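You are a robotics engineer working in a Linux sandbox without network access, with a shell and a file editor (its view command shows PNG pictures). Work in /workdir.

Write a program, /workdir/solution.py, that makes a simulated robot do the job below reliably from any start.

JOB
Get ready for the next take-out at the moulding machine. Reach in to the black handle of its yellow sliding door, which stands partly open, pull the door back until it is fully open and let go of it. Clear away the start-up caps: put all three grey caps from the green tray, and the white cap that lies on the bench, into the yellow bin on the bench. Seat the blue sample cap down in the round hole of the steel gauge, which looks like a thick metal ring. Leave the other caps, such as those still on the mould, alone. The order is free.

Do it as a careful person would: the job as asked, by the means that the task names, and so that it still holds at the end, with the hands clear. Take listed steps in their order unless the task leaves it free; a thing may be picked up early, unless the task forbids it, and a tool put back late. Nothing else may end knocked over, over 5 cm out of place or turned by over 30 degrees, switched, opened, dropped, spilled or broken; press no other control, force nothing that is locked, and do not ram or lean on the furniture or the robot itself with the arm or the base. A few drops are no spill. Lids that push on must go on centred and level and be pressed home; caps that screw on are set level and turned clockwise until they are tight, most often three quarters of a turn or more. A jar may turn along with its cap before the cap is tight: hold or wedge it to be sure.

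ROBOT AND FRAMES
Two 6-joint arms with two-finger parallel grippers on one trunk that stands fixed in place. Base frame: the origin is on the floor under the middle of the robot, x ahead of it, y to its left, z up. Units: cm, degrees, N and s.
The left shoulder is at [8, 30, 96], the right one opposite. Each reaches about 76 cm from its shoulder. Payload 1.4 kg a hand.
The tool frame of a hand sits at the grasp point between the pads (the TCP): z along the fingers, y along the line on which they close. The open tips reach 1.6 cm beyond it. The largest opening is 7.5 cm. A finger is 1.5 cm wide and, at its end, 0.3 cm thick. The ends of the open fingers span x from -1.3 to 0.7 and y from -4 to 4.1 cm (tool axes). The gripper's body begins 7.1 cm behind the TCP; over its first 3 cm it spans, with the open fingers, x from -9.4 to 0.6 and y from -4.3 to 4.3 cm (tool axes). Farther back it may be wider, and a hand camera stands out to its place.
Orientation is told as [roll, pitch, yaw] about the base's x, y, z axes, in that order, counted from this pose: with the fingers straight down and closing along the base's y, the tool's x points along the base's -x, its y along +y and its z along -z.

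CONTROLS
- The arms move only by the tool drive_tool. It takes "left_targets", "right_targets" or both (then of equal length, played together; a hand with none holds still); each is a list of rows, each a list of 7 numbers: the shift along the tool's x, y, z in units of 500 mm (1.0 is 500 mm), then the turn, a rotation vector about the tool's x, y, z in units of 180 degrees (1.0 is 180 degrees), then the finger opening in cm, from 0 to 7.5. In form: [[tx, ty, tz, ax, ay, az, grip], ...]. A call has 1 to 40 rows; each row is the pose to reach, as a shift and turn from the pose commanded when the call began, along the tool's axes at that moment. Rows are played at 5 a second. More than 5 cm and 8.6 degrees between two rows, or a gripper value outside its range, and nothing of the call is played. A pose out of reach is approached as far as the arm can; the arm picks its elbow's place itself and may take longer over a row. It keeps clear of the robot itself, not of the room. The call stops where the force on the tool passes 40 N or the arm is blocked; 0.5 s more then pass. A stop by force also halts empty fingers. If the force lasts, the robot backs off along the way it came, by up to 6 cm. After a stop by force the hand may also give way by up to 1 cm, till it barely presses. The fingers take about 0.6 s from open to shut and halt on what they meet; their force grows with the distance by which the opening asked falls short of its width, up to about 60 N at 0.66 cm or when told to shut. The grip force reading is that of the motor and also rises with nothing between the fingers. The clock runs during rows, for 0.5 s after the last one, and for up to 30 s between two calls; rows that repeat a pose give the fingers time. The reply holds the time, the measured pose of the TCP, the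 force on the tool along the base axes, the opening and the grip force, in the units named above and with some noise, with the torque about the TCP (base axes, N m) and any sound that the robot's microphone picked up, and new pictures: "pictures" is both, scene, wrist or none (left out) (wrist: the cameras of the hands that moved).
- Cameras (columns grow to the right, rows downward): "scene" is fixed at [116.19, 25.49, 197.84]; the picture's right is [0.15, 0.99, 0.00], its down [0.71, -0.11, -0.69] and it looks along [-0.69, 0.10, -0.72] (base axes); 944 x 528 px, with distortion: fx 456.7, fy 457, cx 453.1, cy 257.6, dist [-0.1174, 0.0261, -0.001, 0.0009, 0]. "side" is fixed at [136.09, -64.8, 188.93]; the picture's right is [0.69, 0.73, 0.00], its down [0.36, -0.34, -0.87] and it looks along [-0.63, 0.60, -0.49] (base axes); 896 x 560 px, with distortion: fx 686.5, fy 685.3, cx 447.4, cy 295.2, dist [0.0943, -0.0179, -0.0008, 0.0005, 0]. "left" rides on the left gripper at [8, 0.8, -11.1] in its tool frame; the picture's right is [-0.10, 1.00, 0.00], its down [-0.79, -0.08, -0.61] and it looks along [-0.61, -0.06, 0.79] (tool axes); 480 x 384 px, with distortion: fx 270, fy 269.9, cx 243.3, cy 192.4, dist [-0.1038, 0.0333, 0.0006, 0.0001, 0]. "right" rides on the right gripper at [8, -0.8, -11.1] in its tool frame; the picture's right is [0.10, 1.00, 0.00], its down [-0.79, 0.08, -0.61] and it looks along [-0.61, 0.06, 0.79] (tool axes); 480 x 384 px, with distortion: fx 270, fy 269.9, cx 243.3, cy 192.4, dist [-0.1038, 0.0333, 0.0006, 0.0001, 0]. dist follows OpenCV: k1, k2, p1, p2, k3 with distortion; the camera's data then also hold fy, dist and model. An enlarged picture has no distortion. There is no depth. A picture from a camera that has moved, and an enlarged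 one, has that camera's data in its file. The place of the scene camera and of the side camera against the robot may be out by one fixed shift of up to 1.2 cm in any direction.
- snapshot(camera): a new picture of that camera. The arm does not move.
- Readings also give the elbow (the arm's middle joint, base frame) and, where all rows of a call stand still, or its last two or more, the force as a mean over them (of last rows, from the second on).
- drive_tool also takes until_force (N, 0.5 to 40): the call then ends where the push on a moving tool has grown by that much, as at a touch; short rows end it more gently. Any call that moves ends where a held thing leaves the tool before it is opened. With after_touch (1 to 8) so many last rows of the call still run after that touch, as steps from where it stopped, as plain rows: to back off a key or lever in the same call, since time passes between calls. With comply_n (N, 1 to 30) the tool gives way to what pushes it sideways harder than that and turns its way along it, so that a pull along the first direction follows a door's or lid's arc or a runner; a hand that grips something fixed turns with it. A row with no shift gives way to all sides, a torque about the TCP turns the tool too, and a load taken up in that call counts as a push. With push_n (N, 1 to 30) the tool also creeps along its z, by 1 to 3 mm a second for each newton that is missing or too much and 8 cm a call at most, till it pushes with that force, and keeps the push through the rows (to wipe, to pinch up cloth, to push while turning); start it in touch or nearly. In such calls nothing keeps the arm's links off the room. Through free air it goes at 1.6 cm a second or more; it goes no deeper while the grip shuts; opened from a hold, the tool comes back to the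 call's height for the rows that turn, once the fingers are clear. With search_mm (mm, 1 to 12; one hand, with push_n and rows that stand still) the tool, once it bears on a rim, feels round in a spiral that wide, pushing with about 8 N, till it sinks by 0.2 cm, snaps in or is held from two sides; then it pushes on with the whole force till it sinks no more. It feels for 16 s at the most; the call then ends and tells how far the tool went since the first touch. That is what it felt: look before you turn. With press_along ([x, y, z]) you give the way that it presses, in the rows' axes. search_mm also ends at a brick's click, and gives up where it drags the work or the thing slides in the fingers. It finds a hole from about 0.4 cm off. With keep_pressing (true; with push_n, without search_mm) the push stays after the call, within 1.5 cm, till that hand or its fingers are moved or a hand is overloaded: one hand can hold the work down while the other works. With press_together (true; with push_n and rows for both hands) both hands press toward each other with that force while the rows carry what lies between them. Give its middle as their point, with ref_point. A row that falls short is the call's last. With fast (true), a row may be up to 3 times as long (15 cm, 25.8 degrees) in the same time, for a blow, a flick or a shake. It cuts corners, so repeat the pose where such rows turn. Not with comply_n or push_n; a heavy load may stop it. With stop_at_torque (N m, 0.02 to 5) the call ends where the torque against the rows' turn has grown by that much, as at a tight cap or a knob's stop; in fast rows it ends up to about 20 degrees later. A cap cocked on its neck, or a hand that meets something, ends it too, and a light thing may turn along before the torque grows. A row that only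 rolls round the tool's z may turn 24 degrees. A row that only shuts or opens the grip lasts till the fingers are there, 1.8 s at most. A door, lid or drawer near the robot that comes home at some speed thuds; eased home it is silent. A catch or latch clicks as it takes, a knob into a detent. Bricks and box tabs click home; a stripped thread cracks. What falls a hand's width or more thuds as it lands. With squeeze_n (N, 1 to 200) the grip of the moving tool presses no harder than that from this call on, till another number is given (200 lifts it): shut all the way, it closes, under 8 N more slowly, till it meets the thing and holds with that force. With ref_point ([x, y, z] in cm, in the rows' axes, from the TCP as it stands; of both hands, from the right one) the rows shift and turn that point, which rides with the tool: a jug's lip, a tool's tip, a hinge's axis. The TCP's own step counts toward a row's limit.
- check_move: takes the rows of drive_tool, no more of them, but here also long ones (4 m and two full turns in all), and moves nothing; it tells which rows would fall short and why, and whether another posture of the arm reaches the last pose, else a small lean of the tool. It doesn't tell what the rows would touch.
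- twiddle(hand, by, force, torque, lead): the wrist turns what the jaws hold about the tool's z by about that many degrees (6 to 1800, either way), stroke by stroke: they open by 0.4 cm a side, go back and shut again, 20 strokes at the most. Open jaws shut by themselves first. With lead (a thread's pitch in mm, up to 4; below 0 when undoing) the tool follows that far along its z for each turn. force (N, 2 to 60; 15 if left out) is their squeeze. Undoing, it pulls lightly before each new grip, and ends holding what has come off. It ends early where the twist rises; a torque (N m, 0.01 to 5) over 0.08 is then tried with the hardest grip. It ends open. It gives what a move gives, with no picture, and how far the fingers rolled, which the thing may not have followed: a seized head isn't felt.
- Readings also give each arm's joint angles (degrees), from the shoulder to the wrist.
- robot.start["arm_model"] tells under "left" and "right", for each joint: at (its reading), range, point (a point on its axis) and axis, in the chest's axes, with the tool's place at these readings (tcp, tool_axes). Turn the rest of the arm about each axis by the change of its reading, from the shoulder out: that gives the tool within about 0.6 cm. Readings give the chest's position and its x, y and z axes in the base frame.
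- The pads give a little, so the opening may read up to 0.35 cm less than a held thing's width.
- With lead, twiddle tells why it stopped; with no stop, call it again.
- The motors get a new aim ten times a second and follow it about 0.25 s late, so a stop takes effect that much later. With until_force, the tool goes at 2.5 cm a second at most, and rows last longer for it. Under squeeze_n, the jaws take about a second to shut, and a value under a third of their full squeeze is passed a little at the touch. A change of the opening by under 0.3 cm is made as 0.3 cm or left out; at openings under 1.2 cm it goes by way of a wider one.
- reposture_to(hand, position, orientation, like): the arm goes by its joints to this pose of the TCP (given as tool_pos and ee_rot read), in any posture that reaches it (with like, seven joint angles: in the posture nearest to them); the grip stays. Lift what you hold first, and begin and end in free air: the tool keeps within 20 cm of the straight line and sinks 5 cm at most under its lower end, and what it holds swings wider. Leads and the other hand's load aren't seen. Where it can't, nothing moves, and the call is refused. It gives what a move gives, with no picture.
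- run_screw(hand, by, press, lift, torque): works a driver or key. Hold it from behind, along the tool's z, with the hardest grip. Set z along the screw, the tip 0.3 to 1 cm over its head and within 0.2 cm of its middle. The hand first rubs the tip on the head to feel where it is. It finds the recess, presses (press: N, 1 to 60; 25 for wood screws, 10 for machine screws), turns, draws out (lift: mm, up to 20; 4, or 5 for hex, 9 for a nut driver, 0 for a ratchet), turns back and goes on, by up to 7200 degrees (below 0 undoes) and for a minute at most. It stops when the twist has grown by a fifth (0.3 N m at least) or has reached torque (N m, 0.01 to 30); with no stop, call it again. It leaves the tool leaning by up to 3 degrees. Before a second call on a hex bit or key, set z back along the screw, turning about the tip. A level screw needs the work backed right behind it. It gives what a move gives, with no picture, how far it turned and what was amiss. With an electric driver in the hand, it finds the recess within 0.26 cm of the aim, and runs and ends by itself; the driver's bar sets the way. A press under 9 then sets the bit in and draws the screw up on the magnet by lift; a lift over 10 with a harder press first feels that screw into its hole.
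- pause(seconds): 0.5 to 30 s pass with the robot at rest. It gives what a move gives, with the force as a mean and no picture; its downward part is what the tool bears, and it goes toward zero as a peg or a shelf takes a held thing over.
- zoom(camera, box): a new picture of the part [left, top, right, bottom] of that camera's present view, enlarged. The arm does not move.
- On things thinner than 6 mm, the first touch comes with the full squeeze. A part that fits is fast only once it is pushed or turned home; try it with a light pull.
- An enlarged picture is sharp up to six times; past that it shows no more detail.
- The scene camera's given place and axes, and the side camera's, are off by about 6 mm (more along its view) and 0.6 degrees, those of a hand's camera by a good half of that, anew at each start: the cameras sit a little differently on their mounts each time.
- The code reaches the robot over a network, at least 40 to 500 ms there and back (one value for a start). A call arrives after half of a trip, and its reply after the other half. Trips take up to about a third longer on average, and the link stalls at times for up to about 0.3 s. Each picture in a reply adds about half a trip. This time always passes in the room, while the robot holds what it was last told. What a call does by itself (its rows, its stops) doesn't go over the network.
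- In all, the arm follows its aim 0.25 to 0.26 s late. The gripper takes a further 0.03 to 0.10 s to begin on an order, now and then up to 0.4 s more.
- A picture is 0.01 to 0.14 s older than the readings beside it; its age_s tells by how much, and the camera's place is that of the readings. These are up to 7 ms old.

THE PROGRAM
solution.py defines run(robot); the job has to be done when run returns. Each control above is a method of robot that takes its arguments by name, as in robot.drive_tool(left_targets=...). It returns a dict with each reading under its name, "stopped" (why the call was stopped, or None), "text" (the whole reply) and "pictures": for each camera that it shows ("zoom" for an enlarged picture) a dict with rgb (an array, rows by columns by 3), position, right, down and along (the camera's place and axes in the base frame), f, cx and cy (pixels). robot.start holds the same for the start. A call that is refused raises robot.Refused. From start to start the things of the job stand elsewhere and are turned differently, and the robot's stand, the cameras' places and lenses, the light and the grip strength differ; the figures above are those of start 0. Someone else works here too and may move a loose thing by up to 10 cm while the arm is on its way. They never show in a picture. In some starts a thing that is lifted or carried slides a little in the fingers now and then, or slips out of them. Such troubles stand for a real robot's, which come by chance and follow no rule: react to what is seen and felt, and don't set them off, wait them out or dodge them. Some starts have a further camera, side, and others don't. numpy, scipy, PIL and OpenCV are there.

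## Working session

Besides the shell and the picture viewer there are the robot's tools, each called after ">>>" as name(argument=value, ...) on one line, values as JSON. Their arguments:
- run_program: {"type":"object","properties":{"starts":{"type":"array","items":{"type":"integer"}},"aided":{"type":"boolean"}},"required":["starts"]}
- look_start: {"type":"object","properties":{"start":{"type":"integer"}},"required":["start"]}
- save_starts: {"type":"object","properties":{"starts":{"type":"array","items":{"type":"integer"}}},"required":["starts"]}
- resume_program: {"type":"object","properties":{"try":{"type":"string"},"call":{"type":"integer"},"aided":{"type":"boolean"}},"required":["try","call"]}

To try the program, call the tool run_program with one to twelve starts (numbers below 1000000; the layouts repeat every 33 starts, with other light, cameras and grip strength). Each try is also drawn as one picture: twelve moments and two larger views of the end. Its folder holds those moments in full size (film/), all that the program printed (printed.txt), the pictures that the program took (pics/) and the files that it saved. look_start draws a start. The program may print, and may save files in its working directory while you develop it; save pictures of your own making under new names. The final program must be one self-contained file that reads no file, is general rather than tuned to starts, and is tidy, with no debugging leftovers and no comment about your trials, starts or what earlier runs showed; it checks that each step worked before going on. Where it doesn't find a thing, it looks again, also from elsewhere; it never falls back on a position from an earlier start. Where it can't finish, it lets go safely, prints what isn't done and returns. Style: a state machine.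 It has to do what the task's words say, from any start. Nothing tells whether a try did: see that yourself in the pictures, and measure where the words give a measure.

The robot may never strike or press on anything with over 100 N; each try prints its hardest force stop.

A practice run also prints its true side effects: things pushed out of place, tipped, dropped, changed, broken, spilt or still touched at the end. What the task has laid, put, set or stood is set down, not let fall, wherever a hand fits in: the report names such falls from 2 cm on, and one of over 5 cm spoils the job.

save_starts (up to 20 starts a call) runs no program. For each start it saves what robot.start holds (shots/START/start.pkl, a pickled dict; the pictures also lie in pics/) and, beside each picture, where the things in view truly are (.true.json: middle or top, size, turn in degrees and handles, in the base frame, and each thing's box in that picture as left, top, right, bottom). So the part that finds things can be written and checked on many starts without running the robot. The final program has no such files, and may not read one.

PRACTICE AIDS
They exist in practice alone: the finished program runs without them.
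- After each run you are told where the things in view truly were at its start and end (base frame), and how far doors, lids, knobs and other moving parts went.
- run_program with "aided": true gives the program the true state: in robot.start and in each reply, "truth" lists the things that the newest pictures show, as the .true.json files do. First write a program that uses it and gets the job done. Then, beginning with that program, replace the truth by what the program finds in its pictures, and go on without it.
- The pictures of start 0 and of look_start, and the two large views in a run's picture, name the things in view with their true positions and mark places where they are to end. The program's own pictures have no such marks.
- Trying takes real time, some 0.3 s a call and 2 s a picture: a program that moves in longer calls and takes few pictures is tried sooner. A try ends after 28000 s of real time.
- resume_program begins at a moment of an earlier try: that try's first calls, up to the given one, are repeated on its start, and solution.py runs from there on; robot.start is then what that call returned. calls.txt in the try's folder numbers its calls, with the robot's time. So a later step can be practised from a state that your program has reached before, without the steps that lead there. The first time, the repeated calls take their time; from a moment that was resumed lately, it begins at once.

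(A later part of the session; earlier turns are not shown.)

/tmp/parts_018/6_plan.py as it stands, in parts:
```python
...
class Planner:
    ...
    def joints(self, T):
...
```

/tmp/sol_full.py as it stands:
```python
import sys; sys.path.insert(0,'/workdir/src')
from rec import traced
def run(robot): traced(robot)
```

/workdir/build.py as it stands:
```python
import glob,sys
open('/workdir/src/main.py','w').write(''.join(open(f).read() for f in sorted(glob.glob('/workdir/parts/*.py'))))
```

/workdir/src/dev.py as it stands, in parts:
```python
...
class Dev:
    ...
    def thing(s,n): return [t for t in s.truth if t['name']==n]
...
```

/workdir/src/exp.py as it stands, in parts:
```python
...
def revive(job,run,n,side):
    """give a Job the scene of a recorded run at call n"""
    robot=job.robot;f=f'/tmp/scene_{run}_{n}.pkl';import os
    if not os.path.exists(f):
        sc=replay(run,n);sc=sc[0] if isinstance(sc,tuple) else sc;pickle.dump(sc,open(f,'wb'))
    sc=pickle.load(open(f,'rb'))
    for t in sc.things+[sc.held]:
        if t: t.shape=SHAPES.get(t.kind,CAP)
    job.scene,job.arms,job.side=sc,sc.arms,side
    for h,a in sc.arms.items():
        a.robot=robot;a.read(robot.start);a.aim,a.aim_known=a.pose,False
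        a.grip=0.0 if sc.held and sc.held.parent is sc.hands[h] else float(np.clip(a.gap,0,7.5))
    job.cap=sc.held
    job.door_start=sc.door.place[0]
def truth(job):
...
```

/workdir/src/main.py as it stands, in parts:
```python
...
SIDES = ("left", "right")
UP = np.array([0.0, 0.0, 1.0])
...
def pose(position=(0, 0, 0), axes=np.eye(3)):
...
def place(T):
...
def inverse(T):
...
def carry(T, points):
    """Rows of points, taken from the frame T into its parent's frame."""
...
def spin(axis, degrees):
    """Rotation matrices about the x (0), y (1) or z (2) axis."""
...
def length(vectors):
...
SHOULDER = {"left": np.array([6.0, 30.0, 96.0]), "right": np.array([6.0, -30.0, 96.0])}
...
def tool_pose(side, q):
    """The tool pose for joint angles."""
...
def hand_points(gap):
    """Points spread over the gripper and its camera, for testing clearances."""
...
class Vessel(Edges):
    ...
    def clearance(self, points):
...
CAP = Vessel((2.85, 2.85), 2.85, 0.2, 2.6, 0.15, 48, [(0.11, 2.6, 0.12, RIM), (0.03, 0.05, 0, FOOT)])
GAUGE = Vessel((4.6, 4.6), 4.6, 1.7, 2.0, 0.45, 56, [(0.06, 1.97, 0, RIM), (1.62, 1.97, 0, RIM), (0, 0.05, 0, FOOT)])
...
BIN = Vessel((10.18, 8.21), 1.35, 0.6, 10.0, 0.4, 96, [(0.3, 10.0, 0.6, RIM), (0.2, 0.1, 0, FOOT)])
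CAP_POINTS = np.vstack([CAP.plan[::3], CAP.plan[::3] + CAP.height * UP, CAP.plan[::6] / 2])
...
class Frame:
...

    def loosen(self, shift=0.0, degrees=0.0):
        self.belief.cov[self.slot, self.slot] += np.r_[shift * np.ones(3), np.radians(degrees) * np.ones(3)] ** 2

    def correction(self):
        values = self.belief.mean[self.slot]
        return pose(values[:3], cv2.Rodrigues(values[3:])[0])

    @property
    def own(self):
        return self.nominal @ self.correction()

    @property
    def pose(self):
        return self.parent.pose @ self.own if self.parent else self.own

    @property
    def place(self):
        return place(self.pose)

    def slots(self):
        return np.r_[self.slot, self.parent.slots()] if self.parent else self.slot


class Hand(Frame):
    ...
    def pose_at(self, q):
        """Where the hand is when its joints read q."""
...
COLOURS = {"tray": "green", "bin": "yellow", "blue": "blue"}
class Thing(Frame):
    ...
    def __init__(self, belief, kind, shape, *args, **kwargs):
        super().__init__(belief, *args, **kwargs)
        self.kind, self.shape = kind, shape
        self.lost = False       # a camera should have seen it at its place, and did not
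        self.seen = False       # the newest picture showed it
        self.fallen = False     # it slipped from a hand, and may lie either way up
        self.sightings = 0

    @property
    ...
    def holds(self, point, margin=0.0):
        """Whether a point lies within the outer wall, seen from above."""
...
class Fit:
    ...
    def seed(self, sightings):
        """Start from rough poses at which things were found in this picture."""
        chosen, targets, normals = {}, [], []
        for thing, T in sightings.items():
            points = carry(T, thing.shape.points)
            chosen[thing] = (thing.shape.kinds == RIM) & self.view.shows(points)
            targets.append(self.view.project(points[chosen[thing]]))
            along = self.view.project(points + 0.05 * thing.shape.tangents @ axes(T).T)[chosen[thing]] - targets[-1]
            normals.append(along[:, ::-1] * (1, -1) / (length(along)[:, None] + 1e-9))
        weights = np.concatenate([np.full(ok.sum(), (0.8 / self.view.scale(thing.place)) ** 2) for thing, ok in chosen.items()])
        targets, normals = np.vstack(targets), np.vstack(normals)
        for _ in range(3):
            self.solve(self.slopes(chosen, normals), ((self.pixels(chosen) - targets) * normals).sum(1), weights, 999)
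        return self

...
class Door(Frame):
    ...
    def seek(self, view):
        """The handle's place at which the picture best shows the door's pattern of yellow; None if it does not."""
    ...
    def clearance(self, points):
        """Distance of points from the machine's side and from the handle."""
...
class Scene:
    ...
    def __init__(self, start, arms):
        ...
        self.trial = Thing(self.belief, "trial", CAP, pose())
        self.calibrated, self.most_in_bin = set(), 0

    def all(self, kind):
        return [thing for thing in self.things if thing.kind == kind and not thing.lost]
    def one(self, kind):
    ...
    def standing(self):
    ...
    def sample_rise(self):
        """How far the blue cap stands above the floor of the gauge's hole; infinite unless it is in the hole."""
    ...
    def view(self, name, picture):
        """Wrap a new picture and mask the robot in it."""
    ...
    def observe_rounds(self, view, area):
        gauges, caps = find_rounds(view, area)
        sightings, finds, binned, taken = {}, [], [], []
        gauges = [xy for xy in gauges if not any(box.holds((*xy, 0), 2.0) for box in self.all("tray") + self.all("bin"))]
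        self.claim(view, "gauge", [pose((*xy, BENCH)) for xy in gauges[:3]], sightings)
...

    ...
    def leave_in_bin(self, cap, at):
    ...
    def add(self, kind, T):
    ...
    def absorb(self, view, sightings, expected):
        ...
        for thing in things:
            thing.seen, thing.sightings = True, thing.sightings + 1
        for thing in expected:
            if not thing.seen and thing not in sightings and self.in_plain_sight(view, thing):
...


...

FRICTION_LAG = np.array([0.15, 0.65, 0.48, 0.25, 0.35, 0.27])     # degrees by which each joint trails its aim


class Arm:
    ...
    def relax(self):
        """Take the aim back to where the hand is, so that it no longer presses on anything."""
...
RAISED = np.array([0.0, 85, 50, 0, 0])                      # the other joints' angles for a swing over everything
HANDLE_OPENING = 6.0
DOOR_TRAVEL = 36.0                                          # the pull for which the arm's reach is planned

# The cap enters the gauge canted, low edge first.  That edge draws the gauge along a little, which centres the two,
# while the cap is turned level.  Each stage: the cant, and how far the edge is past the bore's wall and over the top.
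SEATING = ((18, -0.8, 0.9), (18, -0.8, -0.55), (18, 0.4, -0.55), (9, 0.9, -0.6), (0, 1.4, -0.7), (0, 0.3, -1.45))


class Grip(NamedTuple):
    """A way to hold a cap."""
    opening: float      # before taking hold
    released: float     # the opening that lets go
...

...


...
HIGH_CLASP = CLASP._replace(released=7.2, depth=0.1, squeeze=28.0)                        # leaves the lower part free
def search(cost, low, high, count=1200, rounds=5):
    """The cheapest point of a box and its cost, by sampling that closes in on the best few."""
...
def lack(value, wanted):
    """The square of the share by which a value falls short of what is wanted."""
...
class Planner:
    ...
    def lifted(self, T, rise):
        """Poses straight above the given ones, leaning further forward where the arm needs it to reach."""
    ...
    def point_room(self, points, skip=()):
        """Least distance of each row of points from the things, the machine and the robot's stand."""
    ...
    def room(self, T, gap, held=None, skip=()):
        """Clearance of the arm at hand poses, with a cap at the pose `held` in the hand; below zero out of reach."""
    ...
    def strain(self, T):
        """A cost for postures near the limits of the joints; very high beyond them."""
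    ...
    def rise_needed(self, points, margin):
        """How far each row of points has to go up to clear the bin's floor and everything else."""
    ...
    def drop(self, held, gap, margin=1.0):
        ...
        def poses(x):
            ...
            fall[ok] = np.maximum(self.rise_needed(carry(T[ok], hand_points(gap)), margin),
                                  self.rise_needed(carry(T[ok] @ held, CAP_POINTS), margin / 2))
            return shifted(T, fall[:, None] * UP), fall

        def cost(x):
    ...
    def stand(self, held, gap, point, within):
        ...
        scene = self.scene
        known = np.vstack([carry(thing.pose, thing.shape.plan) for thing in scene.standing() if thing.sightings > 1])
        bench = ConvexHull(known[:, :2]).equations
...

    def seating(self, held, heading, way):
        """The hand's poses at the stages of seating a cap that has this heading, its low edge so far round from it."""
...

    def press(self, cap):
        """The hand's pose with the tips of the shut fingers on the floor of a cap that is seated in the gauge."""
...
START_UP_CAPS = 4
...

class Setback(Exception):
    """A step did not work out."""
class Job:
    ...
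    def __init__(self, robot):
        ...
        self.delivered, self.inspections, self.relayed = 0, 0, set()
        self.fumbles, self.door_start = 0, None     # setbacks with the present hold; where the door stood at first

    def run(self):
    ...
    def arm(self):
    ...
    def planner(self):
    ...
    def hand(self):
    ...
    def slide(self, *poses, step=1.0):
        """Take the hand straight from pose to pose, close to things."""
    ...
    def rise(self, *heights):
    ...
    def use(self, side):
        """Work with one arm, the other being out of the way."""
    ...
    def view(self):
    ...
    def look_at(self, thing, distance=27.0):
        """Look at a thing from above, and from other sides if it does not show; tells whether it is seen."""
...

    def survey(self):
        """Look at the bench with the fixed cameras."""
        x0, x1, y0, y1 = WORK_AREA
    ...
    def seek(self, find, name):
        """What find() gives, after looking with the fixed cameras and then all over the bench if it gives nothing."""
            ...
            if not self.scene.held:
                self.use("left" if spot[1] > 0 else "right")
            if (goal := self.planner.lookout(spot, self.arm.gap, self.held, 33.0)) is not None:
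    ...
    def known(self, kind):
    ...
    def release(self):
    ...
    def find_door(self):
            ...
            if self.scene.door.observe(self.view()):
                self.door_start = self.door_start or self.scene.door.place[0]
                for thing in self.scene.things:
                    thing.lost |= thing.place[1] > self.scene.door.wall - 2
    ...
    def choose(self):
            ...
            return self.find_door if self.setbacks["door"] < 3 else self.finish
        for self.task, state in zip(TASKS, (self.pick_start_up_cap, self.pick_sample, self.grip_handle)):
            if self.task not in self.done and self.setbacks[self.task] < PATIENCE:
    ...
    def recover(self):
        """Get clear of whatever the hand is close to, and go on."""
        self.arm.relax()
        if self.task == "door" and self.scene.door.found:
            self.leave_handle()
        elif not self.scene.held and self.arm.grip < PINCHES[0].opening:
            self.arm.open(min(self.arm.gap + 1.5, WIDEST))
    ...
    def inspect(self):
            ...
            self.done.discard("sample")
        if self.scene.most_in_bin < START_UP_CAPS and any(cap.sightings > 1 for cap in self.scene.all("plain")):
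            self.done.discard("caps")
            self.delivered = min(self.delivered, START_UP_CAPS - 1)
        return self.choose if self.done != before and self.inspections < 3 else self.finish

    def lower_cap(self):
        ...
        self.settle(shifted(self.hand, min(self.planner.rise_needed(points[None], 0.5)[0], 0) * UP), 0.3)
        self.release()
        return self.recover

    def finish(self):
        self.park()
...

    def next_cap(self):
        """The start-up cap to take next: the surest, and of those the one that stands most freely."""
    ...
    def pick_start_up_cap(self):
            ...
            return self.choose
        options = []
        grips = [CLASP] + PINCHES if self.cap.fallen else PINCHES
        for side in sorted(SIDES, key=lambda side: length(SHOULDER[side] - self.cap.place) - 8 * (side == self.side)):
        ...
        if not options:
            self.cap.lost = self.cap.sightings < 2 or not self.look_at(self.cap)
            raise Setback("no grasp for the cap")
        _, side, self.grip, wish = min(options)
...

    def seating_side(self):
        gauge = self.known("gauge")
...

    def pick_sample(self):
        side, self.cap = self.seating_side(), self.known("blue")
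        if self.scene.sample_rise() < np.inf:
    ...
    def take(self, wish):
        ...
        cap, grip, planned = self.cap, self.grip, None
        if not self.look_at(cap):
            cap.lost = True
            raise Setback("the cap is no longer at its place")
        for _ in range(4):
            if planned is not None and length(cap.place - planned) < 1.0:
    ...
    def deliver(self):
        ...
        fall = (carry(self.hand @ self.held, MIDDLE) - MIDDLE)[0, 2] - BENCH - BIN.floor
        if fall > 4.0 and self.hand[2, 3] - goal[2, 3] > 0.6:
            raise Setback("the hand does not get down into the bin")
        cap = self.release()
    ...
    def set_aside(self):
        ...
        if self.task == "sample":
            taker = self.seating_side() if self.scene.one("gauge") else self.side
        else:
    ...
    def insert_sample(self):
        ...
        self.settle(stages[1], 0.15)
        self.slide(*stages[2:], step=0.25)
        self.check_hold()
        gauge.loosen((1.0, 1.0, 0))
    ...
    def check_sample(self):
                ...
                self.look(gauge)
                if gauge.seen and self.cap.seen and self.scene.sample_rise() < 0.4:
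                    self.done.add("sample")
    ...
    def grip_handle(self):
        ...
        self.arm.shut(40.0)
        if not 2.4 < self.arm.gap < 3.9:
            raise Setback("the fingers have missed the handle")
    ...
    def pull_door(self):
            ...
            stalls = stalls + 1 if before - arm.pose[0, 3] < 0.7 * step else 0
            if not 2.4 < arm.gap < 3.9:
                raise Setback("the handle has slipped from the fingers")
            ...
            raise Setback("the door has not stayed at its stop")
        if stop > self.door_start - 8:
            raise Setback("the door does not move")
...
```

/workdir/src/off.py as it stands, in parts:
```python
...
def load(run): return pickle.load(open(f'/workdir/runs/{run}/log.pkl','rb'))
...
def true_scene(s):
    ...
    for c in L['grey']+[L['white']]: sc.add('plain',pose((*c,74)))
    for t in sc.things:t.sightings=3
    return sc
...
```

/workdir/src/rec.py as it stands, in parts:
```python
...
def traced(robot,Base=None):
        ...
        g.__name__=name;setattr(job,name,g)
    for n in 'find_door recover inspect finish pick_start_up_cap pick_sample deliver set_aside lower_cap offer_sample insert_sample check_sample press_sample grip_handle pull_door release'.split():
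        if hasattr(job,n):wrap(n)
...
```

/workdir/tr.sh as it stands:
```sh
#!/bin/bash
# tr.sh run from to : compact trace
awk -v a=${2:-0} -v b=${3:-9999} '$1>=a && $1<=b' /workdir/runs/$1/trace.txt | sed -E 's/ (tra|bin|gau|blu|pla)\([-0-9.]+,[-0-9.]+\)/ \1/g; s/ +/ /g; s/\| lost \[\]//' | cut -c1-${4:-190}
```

```bash
cd /workdir; export OMP_NUM_THREADS=1 OPENBLAS_NUM_THREADS=1; cat > /tmp/b3.py <<'E'
import sys;sys.path.insert(0,'/workdir/src')
from off import *
log=load(sys.argv[1]);last=None
for n,(name,kw,r) in enumerate(log):
    T=r.get('truth') or []
    b=[x for x in T if x['name']=='yellow regrind bin']
    if b:
        c=[(x['centre'],x.get('tilt')) for x in T if x['name']=='ribbed cap' and length(np.array(x['centre'])[:2]-b[0]['centre'][:2])<11 and x['centre'][2]<83]
        if c and c!=last: print(n,b[0]['centre'],b[0]['yaw'],c)
        last=c or last
E
python3 /tmp/b3.py 018_start9; python3 /tmp/b3.py 018_start22; ./tr.sh 018_start22 0 95 | grep -E "release|SETB"; python3 mont.py /tmp/a.png 3 500 runs/018_start9/ov/{074,086,088,095,125,143}.jpg
```

```text
35 [76.1, -20.8, 79.0] -55.0 [([72.7, -18.9, 77.1], 23)]
36 [76.1, -20.8, 79.0] -55.0 [([75.4, -18.8, 75.7], 0)]
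52 [76.1, -20.8, 79.0] -55.0 [([72.8, -16.8, 78.4], 15), ([75.4, -18.8, 75.7], 0)]
53 [76.1, -20.8, 79.0] -55.0 [([72.5, -16.6, 78.1], 18), ([75.4, -18.8, 75.7], 0)]
54 [76.1, -20.8, 79.0] -55.0 [([72.6, -15.4, 77.1], 34), ([76.0, -19.2, 75.7], 0)]
71 [76.1, -20.8, 79.0] -55.0 [([72.8, -15.6, 75.7], 0), ([73.1, -18.2, 79.6], 34), ([76.6, -19.8, 75.7], 0)]
72 [76.1, -20.8, 79.0] -55.0 [([72.8, -15.6, 75.7], 0), ([73.7, -18.2, 78.3], 0), ([76.6, -19.8, 75.7], 0)]
89 [76.1, -20.8, 79.0] -55.0 [([73.1, -15.5, 75.7], 1), ([74.5, -18.0, 78.3], 2), ([76.7, -19.9, 75.7], 0), ([73.4, -16.8, 81.3], 15)]
90 [76.1, -20.8, 79.0] -55.0 [([73.4, -15.4, 75.7], 0), ([74.8, -17.9, 78.3], 0), ([76.9, -19.9, 75.7], 0), ([73.4, -16.8, 81.4], 15)]
91 [76.1, -20.8, 79.0] -55.0 [([73.4, -15.4, 75.7], 0), ([74.9, -17.9, 78.3], 0), ([76.9, -19.9, 75.7], 0)]
96 [76.1, -20.8, 79.0] -55.0 [([73.9, -15.3, 75.7], 1), ([75.5, -17.9, 78.5], 6), ([77.2, -20.1, 75.7], 0), ([73.3, -17.1, 81.0], 15)]
97 [76.1, -20.8, 79.0] -55.0 [([74.1, -15.3, 75.7], 0), ([76.0, -17.9, 78.3], 0), ([77.2, -20.1, 75.7], 0), ([73.4, -17.1, 81.6], 16)]
98 [76.1, -20.8, 79.0] -55.0 [([74.1, -15.3, 75.7], 0), ([76.0, -17.9, 78.3], 0), ([77.2, -20.1, 75.7], 0)]
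103 [76.1, -20.8, 79.0] -55.0 [([74.3, -15.3, 75.8], 2), ([76.5, -17.8, 78.6], 8), ([77.2, -20.2, 75.7], 0), ([73.7, -17.3, 80.9], 16)]
104 [76.1, -20.8, 79.0] -55.0 [([74.4, -15.3, 75.7], 0), ([77.0, -17.7, 78.3], 0), ([77.3, -20.3, 75.7], 0), ([73.9, -17.3, 80.9], 16)]
105 [76.1, -20.8, 79.0] -55.0 [([74.4, -15.3, 75.7], 0), ([77.0, -17.7, 78.3], 0), ([77.3, -20.3, 75.7], 0)]
126 [76.1, -20.8, 79.0] -55.0 [([74.8, -15.3, 75.8], 1), ([77.7, -17.7, 78.5], 4), ([77.5, -20.3, 75.7], 0), ([73.0, -16.3, 80.5], 13)]
127 [76.1, -20.8, 79.0] -55.0 [([74.8, -15.2, 75.7], 1), ([78.2, -17.5, 78.4], 4), ([77.5, -20.3, 75.7], 0), ([73.1, -16.2, 80.4], 14)]
128 [76.1, -20.8, 79.0] -55.0 [([74.8, -15.2, 75.7], 0), ([78.3, -17.5, 78.3], 0), ([77.5, -20.3, 75.7], 0)]
133 [76.1, -20.8, 79.0] -55.0 [([74.8, -15.2, 75.7], 1), ([78.8, -17.4, 78.3], 0), ([77.5, -20.3, 75.7], 0), ([73.7, -16.6, 80.3], 15)]
134 [76.1, -20.8, 79.0] -55.0 [([74.8, -15.2, 75.7], 0), ([79.2, -17.4, 78.4], 1), ([77.6, -20.3, 75.7], 0), ([73.8, -16.6, 80.3], 15)]
135 [76.1, -20.8, 79.0] -55.0 [([74.8, -15.2, 75.7], 0), ([79.2, -17.4, 78.3], 0), ([77.6, -20.3, 75.7], 0)]
140 [76.1, -20.8, 79.0] -55.0 [([74.8, -15.2, 75.7], 0), ([79.3, -17.3, 78.3], 8), ([77.6, -20.3, 75.7], 0), ([72.9, -17.6, 79.0], 13)]
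141 [76.1, -20.8, 79.0] -55.0 [([74.8, -15.2, 75.7], 0), ([79.4, -17.3, 78.3], 8), ([77.6, -20.3, 75.7], 0), ([72.5, -18.3, 78.1], 26)]
142 [76.1, -20.8, 79.0] -55.0 [([74.8, -15.2, 75.7], 0), ([79.4, -17.3, 78.3], 7), ([77.6, -20.3, 75.7], 0), ([70.2, -20.3, 75.7], 0)]
18 [75.8, 6.1, 79.0] 152.0 [([74.1, 4.1, 80.2], 30)]
19 [75.8, 6.1, 79.0] 152.0 [([77.3, 4.4, 75.7], 0)]
35 [75.8, 6.1, 79.0] 152.0 [([77.3, 4.4, 75.7], 0), ([73.9, 3.8, 80.3], 26)]
36 [75.8, 6.1, 79.0] 153.0 [([77.4, 4.4, 75.7], 0), ([71.3, 4.0, 75.7], 0)]
50 [75.8, 6.1, 79.0] 153.0 [([73.7, 3.8, 80.4], 27), ([77.4, 4.4, 75.7], 0), ([71.3, 4.0, 75.7], 0)]
51 [75.8, 6.1, 79.0] 153.0 [([74.1, 3.9, 78.3], 0), ([77.4, 4.4, 75.7], 0), ([71.3, 4.0, 75.7], 0)]
67 [75.8, 6.1, 79.0] 153.0 [([74.4, 3.4, 78.3], 0), ([77.4, 4.4, 75.7], 0), ([71.3, 3.9, 75.7], 1), ([74.1, 3.4, 81.4], 26)]
68 [75.8, 6.1, 79.0] 153.0 [([74.2, 3.4, 78.3], 0), ([77.4, 4.4, 75.7], 0), ([71.3, 3.9, 75.7], 0), ([74.1, 3.5, 81.2], 26)]
69 [75.8, 6.1, 79.0] 153.0 [([74.1, 3.5, 78.3], 0), ([77.4, 4.4, 75.7], 0), ([71.2, 4.0, 75.7], 0)]
74 [75.8, 6.1, 79.0] 153.0 [([74.6, 3.2, 78.9], 23), ([77.6, 4.4, 75.7], 0), ([72.0, 3.8, 75.7], 0), ([74.3, 4.6, 81.6], 27)]
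75 [75.8, 6.1, 79.0] 153.0 [([74.6, 3.0, 78.8], 21), ([78.0, 4.5, 75.7], 0), ([72.4, 3.7, 75.7], 0), ([74.4, 4.5, 81.5], 27)]
76 [75.8, 6.1, 79.0] 153.0 [([74.7, 2.9, 78.3], 0), ([78.0, 4.5, 75.7], 0), ([72.4, 3.7, 75.7], 0)]
81 [75.8, 6.1, 79.0] 153.0 [([75.2, 2.7, 79.0], 28), ([78.2, 4.5, 75.7], 0), ([72.6, 3.6, 75.7], 0), ([73.8, 4.3, 81.1], 25)]
82 [75.8, 6.1, 79.0] 153.0 [([75.9, 2.3, 78.3], 0), ([78.3, 4.5, 75.7], 0), ([72.7, 3.6, 75.7], 0), ([72.9, 5.1, 80.3], 39)]
83 [75.8, 6.1, 79.0] 153.0 [([76.1, 2.2, 78.3], 0), ([78.3, 4.5, 75.7], 0), ([72.7, 3.6, 75.7], 0), ([72.7, 9.5, 76.8], 27)]
 18 60 release left [73.89 6.6 81.73] [-17, 61, 10] gap 0.29 cap z 80.07 tilt 30
 35 110 release left [74.02 6.45 81.76] [-19, 61, 9] gap 0.29 cap z 80.14 tilt 26
 50 161 release left [74. 6.45 81.74] [-19, 61, 8] gap 0.32 cap z 80.27 tilt 26
 67 216 SETBACK the hand does not get down into the bin [74.46 6.17 82.59] gap 0.32
 74 236 SETBACK the hand does not get down into the bin [74.51 7.17 82.9 ] gap 0.32
 81 257 release left [74.16 7.07 82.42] [-18, 60, 8] gap 0.32 cap z 81.00 tilt 25
```

```bash
cd /workdir; export OMP_NUM_THREADS=1 OPENBLAS_NUM_THREADS=1; python3 - <<'E'
import sys;sys.path.insert(0,'/tmp');from ed import *
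# door gap
sub(P,"HANDLE_OPENING = 6.0\n","HANDLE_OPENING, HANDLE_GAPS = 6.0, (1.7, 4.0)               # of the fingers, before and when they hold the handle\n")
sub(J,"if not 2.4 < self.arm.gap < 3.9:","if not HANDLE_GAPS[0] < self.arm.gap < HANDLE_GAPS[1]:")
sub(J,"if not 2.4 < arm.gap < 3.9:","if not HANDLE_GAPS[0] < arm.gap < HANDLE_GAPS[1]:")
# seating
sub(A,"""# degrees by which each joint trails its aim
""","""# degrees by which each joint trails its aim
STIFFNESS = np.array([80.0, 80.0, 80.0, 11.0, 11.0, 11.0])        # of each joint, in N m per radian
""")
cut(P,"# The cap enters the gauge canted","\n\nclass Grip","""# The cap enters the gauge canted, low edge first.  That edge draws the gauge along a little, which centres the two,
# while the cap is turned level.  Each stage: the cant, how far the edge is past the bore's wall and over the gauge's
# top, and the forces with which it presses against the wall and downward.
SEATING = ((18, -0.8, 0.9, 0, 0), (18, -0.8, -0.55, 0, 0), (18, 0.2, -0.6, 2.6, 1.0),
           (9, 0.3, -0.6, 2.6, 1.0), (0, 0.3, -0.7, 2.6, 1.0), (0, 0.0, -1.45, 0, 2.0))
""")
cut(P,"    def seating(self, held, heading, way):","    def press(self, cap)",'''    def pressing(self, T, force):
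        """The pose to aim at so that the soft arm, held back at T, presses with a force."""
        q = self.joints(T)
        levers = np.degrees(place(tool_pose(self.side, q + np.eye(6)) - tool_pose(self.side, q))) / 100
        return self.hand.pose_at(q + np.degrees(levers @ force / STIFFNESS))

    def seating(self, held, heading, way):
        """The hand's poses at the stages of seating a cap that has this heading, its low edge so far round from it."""
        top = pose(self.scene.one("gauge").place + GAUGE.height * UP, spin(2, heading + way))
        from_edge = pose((-CAP.corner, 0, 0), spin(2, -way)) @ inverse(held)
        return np.array([top @ pose((CAP.corner + past, 0, over), spin(1, cant)) @ from_edge for cant, past, over, *_ in SEATING])

    def seat(self, held, home):
        """The heading and way with which the arm best seats a held cap, drawing the gauge homeward; None if it cannot."""
        gauge = self.scene.one("gauge")

        def cost(x):
            stages, way = self.seating(held, x[:, 0], x[:, 1]), spin(2, x[:, 0] + x[:, 1])
            drawn = carry(pose(gauge.place + UP, way), GAUGE.plan[::4] + (1.5, 0, 0))
            return (np.mean([self.strain(T) for T in (*stages, self.lifted(stages[0], 2.5), self.lifted(stages[-1], 5.0))], 0)
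                    + sum(30 * lack(self.room(T, HIGH_CLASP.released, skip=[gauge]), 1.2) for T in stages[[1, -1]])
                    + 3 * lack(self.point_room(drawn, [gauge]), 1.5) + 6 * np.cos(np.radians(x[:, 1])) ** 2
                    + np.clip(way[..., 0] @ (gauge.place - home), -3, 3))

        x, least = search(cost, (-180, -180), (180, 180), 800, 4)
        return x if least < 45 else None

''')
sub(J,"""        for _ in range(3):
            planned, self.seat = gauge.place, self.planner.seat(self.held)
""","""        home = self.first_places.setdefault("gauge", gauge.place)
        for _ in range(3):
            planned, self.seat = gauge.place, self.planner.seat(self.held, home)
""")
sub(J,"""        self.slide(*stages[2:], step=0.25)
""","""        way, firmness = spin(2, sum(self.seat))[:, 0], 1 + 0.15 * self.fumbles
        forces = [firmness * (along * way - down * UP) for *_, along, down in SEATING]
        self.slide(*map(self.planner.pressing, stages[2:], forces[2:]), step=0.35)
""")
sub(J,"""        self.release()
        self.arm.relax()
        self.rise(2.0, 5.0)
        return self.check_sample""","""        self.arm.relax()
        self.release()
        self.rise(2.0, 5.0)
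        return self.check_sample""")
sub(J,"self.scene.sample_rise() < 0.4:","abs(self.scene.sample_rise()) < 0.4:")
sub(J,"        self.fumbles, self.door_start = 0, None     # setbacks with the present hold; where the door stood at first\n",
"        self.fumbles = 0                # setbacks since the cap in the hand was taken\n        self.first_places = {}\n")
sub(J,"                self.door_start = self.door_start or self.scene.door.place[0]\n","                self.first_places.setdefault(\"door\", self.scene.door.place)\n")
sub(J,"stop > self.door_start - 8","stop > self.first_places[\"door\"][0] - 8")
# witnesses and decoys
sub(V,"        self.sightings = 0\n","        self.witnesses = set()  # the cameras that have seen it\n")
sub(V,"""    @property
    def colour(self):
        return COLOURS.get(self.kind)
""","""    @property
    def colour(self):
        return COLOURS.get(self.kind)

    @property
    def doubtful(self):
        return self.shape is CAP and len(self.witnesses) < 2 and not self.fallen
""")
sub(S,"            thing.seen, thing.sightings = True, thing.sightings + 1\n","            thing.seen = True\n            thing.witnesses.add(view.camera)\n")
sub(S,"        self.calibrated, self.most_in_bin = set(), 0\n","        self.calibrated, self.most_in_bin = set(), 0\n        self.decoys = []        # places where a close look has shown no cap, whatever the fixed cameras see there\n")
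sub(S,"        sightings, finds, binned, taken = {}, [], [], []\n","        sightings, finds, binned, taken = {}, [], [], [] if view.camera.parent else list(self.decoys)\n")
sub(P,"for thing in scene.standing() if thing.sightings > 1]","for thing in scene.standing() if not thing.doubtful]")
sub(J,"""    def survey(self):
""",'''    def check_on(self, cap, distance=27.0):
        """Tell by a close look whether a cap is there, and write it off if it is not."""
        if not self.look_at(cap, distance):
            cap.lost = True
            self.scene.decoys.append(cap.place)
        return cap.seen

    def survey(self):
''')
sub(J,"""        if not self.look_at(cap):
            cap.lost = True
            raise Setback("the cap is no longer at its place")
        for _ in range(4):""","""        if not self.check_on(cap):
            raise Setback("the cap is no longer at its place")
        for _ in range(4):""")
sub(J,"""        if self.scene.most_in_bin < START_UP_CAPS and any(cap.sightings > 1 for cap in self.scene.all("plain")):
            self.done.discard("caps")
            self.delivered = min(self.delivered, START_UP_CAPS - 1)
""","""        for cap in self.scene.all("plain") if self.scene.most_in_bin < START_UP_CAPS else []:
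            self.use(nearest_side(cap.place))
            if self.check_on(cap):
                self.done.discard("caps")
                self.delivered = min(self.delivered, START_UP_CAPS - 1)
""")
sub(J,"""class Setback(Exception):""","""def nearest_side(point):
    return min(SIDES, key=lambda side: length(SHOULDER[side] - point))


class Setback(Exception):""")
sub(J,"""                self.use("left" if spot[1] > 0 else "right")""","""                self.use(nearest_side(spot))""")
cut(J,"    def seating_side(self):","    def pick_sample","")
sub(J,"side, self.cap = self.seating_side(), self.known(\"blue\")","side, self.cap = nearest_side(self.known(\"gauge\").place), self.known(\"blue\")")
sub(J,"taker = self.seating_side() if self.scene.one(\"gauge\") else self.side","taker = nearest_side(self.scene.one(\"gauge\").place) if self.scene.one(\"gauge\") else self.side")
cut(J,"    def next_cap(self):","        options = []\n",'''    def cleared(self):
        return max(self.delivered, self.scene.most_in_bin) >= START_UP_CAPS

    def find_start_up_cap(self):
        """Choose the cap to take next: a sure one that has given no trouble, from the tray's middle outward."""
        box = self.known("bin")
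        if self.cap in self.scene.all("plain") and self.cap.fallen and not self.cap.seen:
            if not self.check_on(self.cap, 32.0) and box.holds(self.cap.place):
                self.scene.leave_in_bin(self.cap, self.cap.place)
                self.delivered += 1
        self.seek(lambda: self.cleared() or self.scene.one("plain"), "a start-up cap")
        if self.cleared():
            self.done.add("caps")
            return self.choose
        middle = (self.scene.one("tray") or box).place
        self.cap = min(self.scene.all("plain"), key=lambda cap: (self.setbacks[cap] // 2, cap.doubtful, length(cap.place - middle)))
        return self.pick_start_up_cap

    def pick_start_up_cap(self):
        """Take the cap with the arm and grip that get it into the bin most easily."""
''')
sub(J,"""            self.cap.lost = self.cap.sightings < 2 or not self.look_at(self.cap)
""","""            self.use(nearest_side(self.cap.place))
            self.check_on(self.cap)
""")
sub(J,"""            self.look_at(self.cap)
            raise Setback("no grasp for the cap")""","""            self.check_on(self.cap)
            raise Setback("no grasp for the cap")""")
sub(J,"(self.pick_start_up_cap, self.pick_sample","(self.find_start_up_cap, self.pick_sample")
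# bin
sub(P,"""                                  self.rise_needed(carry(T[ok] @ held, CAP_POINTS), margin / 2))
""","""                                  self.rise_needed(carry(T[ok] @ held, CAP_POINTS), margin / 2))
            fall -= np.clip(fall - 3.2, 0, 0.7)                 # rather brush the rim than let the cap fall far
""")
sub(J,"""        if fall > 4.0 and self.hand[2, 3] - goal[2, 3] > 0.6:
""","""        rim = BIN.clearance(carry(inverse(box.pose) @ self.hand, hand_points(self.grip.released))).min()
        if fall > 4.3 and self.hand[2, 3] - goal[2, 3] > 0.6 and rim < 0.7:
""")
E
grep -n "sightings\b" parts/*.py | grep -v "4_scene" ; sed -i "s/for t in sc.things:t.sightings=3/for t in sc.things:t.witnesses={1,2}/" src/off.py; sed -i "s/'find_door recover/'find_start_up_cap free_sample find_door recover/" src/rec.py; sed -i "s/    job.door_start=sc.door.place\[0\]/    job.first_places['door']=sc.door.place/" src/exp.py; python3 build.py; cat /tmp/q3.py; cat /tmp/q4.py
```

```text
parts/2_vision.py:419:    def seed(self, sightings):
parts/2_vision.py:422:        for thing, T in sightings.items():
import sys;sys.path.insert(0,'/workdir/src')
from off import *
for s in range(int(sys.argv[1]),33,2):
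    sc=true_scene(s);P={h:Planner(sc,h) for h in SIDES};t=time.time();c,h,l=P['left'].grasp(sc.one('blue'),HIGH_CLASP,seat=sc.one('gauge'))
    o=['blue %.0f/%d'%(c,l)];box=sc.one('bin')
    for cap in sc.all('plain'):
        opts=[]
        for side in SIDES:
            for grip in PINCHES:
                for lean,firm in((15,.3),(38,2)):
                    c,h,l=P[side].grasp(cap,grip,lean,firm)
                    if c>25:continue
                    held=inverse(grip.pose(cap.place,h,l))@pose(cap.place)
                    c2,T=P[side].drop(held,1.5);opts.append((c+c2,side,c,l,T,held))
                    if c2<9:break
        if not opts:o.append('none');continue
        c,side,cg,l,T,held=min(opts,key=lambda o:o[0]);m=carry(T@held,MIDDLE)[0]
        o.append('%s %.0f+%.0f l%d>%d fall %.1f rm %.1f'%(side[0],cg,c-cg,l,angles(T)[1],m[2]-75.7,P[side].room(T[None],1.6,held)[0]))
        sc.leave_in_bin(cap,m)
    print(s,' | '.join(o),round(time.time()-t),flush=True)
import sys; sys.path.insert(0,'/workdir/src')
from off import *
for s in range(33):
    sc=true_scene(s);ga=sc.one('gauge');bl=sc.one('blue');t=time.time()
    side=min(SIDES,key=lambda h:length(SHOULDER[h]-ga.place));P=Planner(sc,side)
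    c,h,l=P.grasp(bl,HIGH_CLASP,15.,.3,ga);T=HIGH_CLASP.pose(bl.place,h,l);held=inverse(T)@pose(bl.place,spin(2,h));sc.things.remove(bl)
    x=P.seat(held)
    st=P.seating(held,*x) if x is not None else None
    print(s,side,'grasp %.1f %.0f %.0f'%(c,h,l),'seat',x,None if x is None else (joint_room(P.joints(st)).round(),P.room(st[[1,-1]],7.2,skip=[ga])),'%.1fs'%(time.time()-t))
```

```bash
cd /workdir; export OMP_NUM_THREADS=1 OPENBLAS_NUM_THREADS=1; sed -i 's/P.seat(held)/P.seat(held,ga.place)/; s/^    print(s,side.*/    A=np.array([P.pressing(T,f*spin(2,x.sum())[:,0]-d*UP) for T,(_,_,_,f,d) in zip(st,SEATING)]);print(s,side[0],"%.1f %.0f %.0f"%(c,h,l),x.round(),joint_room(P.joints(A)).min().round(),P.room(st[[1,-1]],7.2,skip=[ga]),place(A-st)[2],place(A-st)[5])/' /tmp/q4.py; python3 /tmp/q4.py; cp /tmp/sol_full.py solution.py
```

```text
0 l 0.1 12 21 [  1. -90.] 19.0 [ 2.9   2.35] [-0.16 -1.62 -0.7 ] [-0.62 -0.12 -0.89]
1 l 0.4 59 20 [ -1. -90.] 20.0 [ 2.91  2.36] [-0.21 -1.61 -0.7 ] [-0.62 -0.11 -0.88]
2 l 0.0 1 19 [-10. -90.] 20.0 [ 2.91  2.37] [-0.43 -1.53 -0.68] [-0.59 -0.01 -0.85]
3 l 0.4 90 23 [ 15. -90.] 52.0 [ 2.89  2.34] [ 0.16 -1.46 -0.63] [-0.61 -0.29 -0.76]
4 l 0.3 40 24 [ 12. -90.] 18.0 [ 2.88  2.33] [ 0.14 -1.69 -0.75] [-0.67 -0.27 -0.99]
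5 l 0.1 50 14 [ 23.  90.] 28.0 [ 2.95  2.4 ] [-0.68  1.31 -0.58] [-0.47 -0.12 -0.71]
6 l 0.1 14 21 [  1. -90.] 20.0 [ 2.9   2.35] [-0.16 -1.62 -0.7 ] [-0.63 -0.12 -0.89]
7 l 0.0 46 17 [ 13. -90.] 22.0 [ 2.93  2.38] [ 0.22 -1.54 -0.63] [-0.5  -0.21 -0.8 ]
8 l 0.0 32 15 [ 10. -90.] 22.0 [ 2.94  2.39] [ 0.13 -1.52 -0.62] [-0.48 -0.18 -0.76]
9 l 3.7 55 44 [  5.  96.] 5.0 [ 2.85  2.29] [-0.62  2.   -1.22] [-1.03  0.05 -1.67]
10 l 0.0 36 15 [ 28.  90.] 24.0 [ 2.94  2.4 ] [-0.84  1.26 -0.61] [-0.47 -0.16 -0.75]
11 l 0.1 47 14 [ 28.  90.] 23.0 [ 2.95  2.4 ] [-0.82  1.27 -0.61] [-0.46 -0.15 -0.74]
12 l 1.5 26 33 [ 32.  93.] 7.0 [ 2.85  2.3 ] [-1.28  1.42 -1.01] [-0.81 -0.31 -1.28]
13 l 0.0 31 14 [ 16.  90.] 53.0 [ 2.95  2.41] [-0.47  1.22 -0.49] [-0.45 -0.07 -0.56]
14 l 1.8 89 34 [ -2. -90.] 61.0 [ 2.85  2.29] [-0.34 -1.35 -0.63] [-0.86 -0.11 -0.82]
15 l 0.1 10 16 [ 10. -90.] 43.0 [ 2.94  2.39] [ 0.11 -1.41 -0.56] [-0.49 -0.18 -0.67]
16 l 0.1 49 14 [ -1. -90.] 33.0 [ 2.95  2.41] [-0.13 -1.44 -0.55] [-0.46 -0.06 -0.68]
17 l 0.1 12 19 [  6.  90.] 20.0 [ 2.91  2.36] [-0.34  1.57 -0.69] [-0.6   0.05 -0.85]
18 l 0.4 89 22 [ 10. -90.] 63.0 [ 2.9   2.35] [ 0.03 -1.37 -0.57] [-0.59 -0.22 -0.66]
19 l 0.0 41 15 [ 36.  90.] 40.0 [ 2.94  2.4 ] [-0.93  1.07 -0.56] [-0.45 -0.22 -0.67]
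20 l 0.0 28 15 [  4. -90.] 32.0 [ 2.94  2.4 ] [-0.05 -1.46 -0.58] [-0.49 -0.11 -0.71]
21 l 0.0 28 15 [  5. -90.] 32.0 [ 2.94  2.39] [ 0.03 -1.47 -0.56] [-0.5  -0.12 -0.71]
22 l 0.9 89 28 [ 13. -90.] 18.0 [ 2.87  2.32] [ 0.19 -1.74 -0.76] [-0.74 -0.29 -1.08]
23 l 0.0 36 15 [ 34.  90.] 32.0 [ 2.94  2.4 ] [-0.95  1.13 -0.58] [-0.45 -0.22 -0.71]
24 l 0.3 28 25 [ 12. -90.] 18.0 [ 2.88  2.33] [ 0.14 -1.69 -0.75] [-0.67 -0.27 -0.99]
25 l 1.8 2 38 [  3.  91.] 14.0 [ 2.84  2.29] [-0.4   1.91 -0.91] [-0.98  0.05 -1.42]
26 l 0.0 43 15 [ 16. -90.] 35.0 [ 2.94  2.4 ] [ 0.24 -1.43 -0.58] [-0.45 -0.22 -0.69]
27 l 1.0 89 29 [ 13. -90.] 51.0 [ 2.86  2.31] [ 0.02 -1.23 -0.52] [-0.69 -0.3  -0.61]
28 l 0.7 21 30 [ 17.  90.] 16.0 [ 2.86  2.31] [-0.75  1.63 -0.76] [-0.81 -0.17 -1.14]
29 l 4.1 19 49 [ -5. -96.] 5.0 [ 2.86  2.3 ] [-0.62 -2.07 -1.3 ] [-1.07 -0.06 -1.84]
30 l 0.4 40 26 [ 14. -90.] 18.0 [ 2.87  2.33] [ 0.22 -1.7  -0.73] [-0.7  -0.28 -1.03]
31 l 0.4 16 26 [ 13. -90.] 17.0 [ 2.88  2.33] [ 0.2  -1.71 -0.73] [-0.69 -0.27 -1.02]
32 l 0.1 20 20 [  2. -90.] 20.0 [ 2.9   2.36] [-0.13 -1.62 -0.67] [-0.62 -0.11 -0.89]
```

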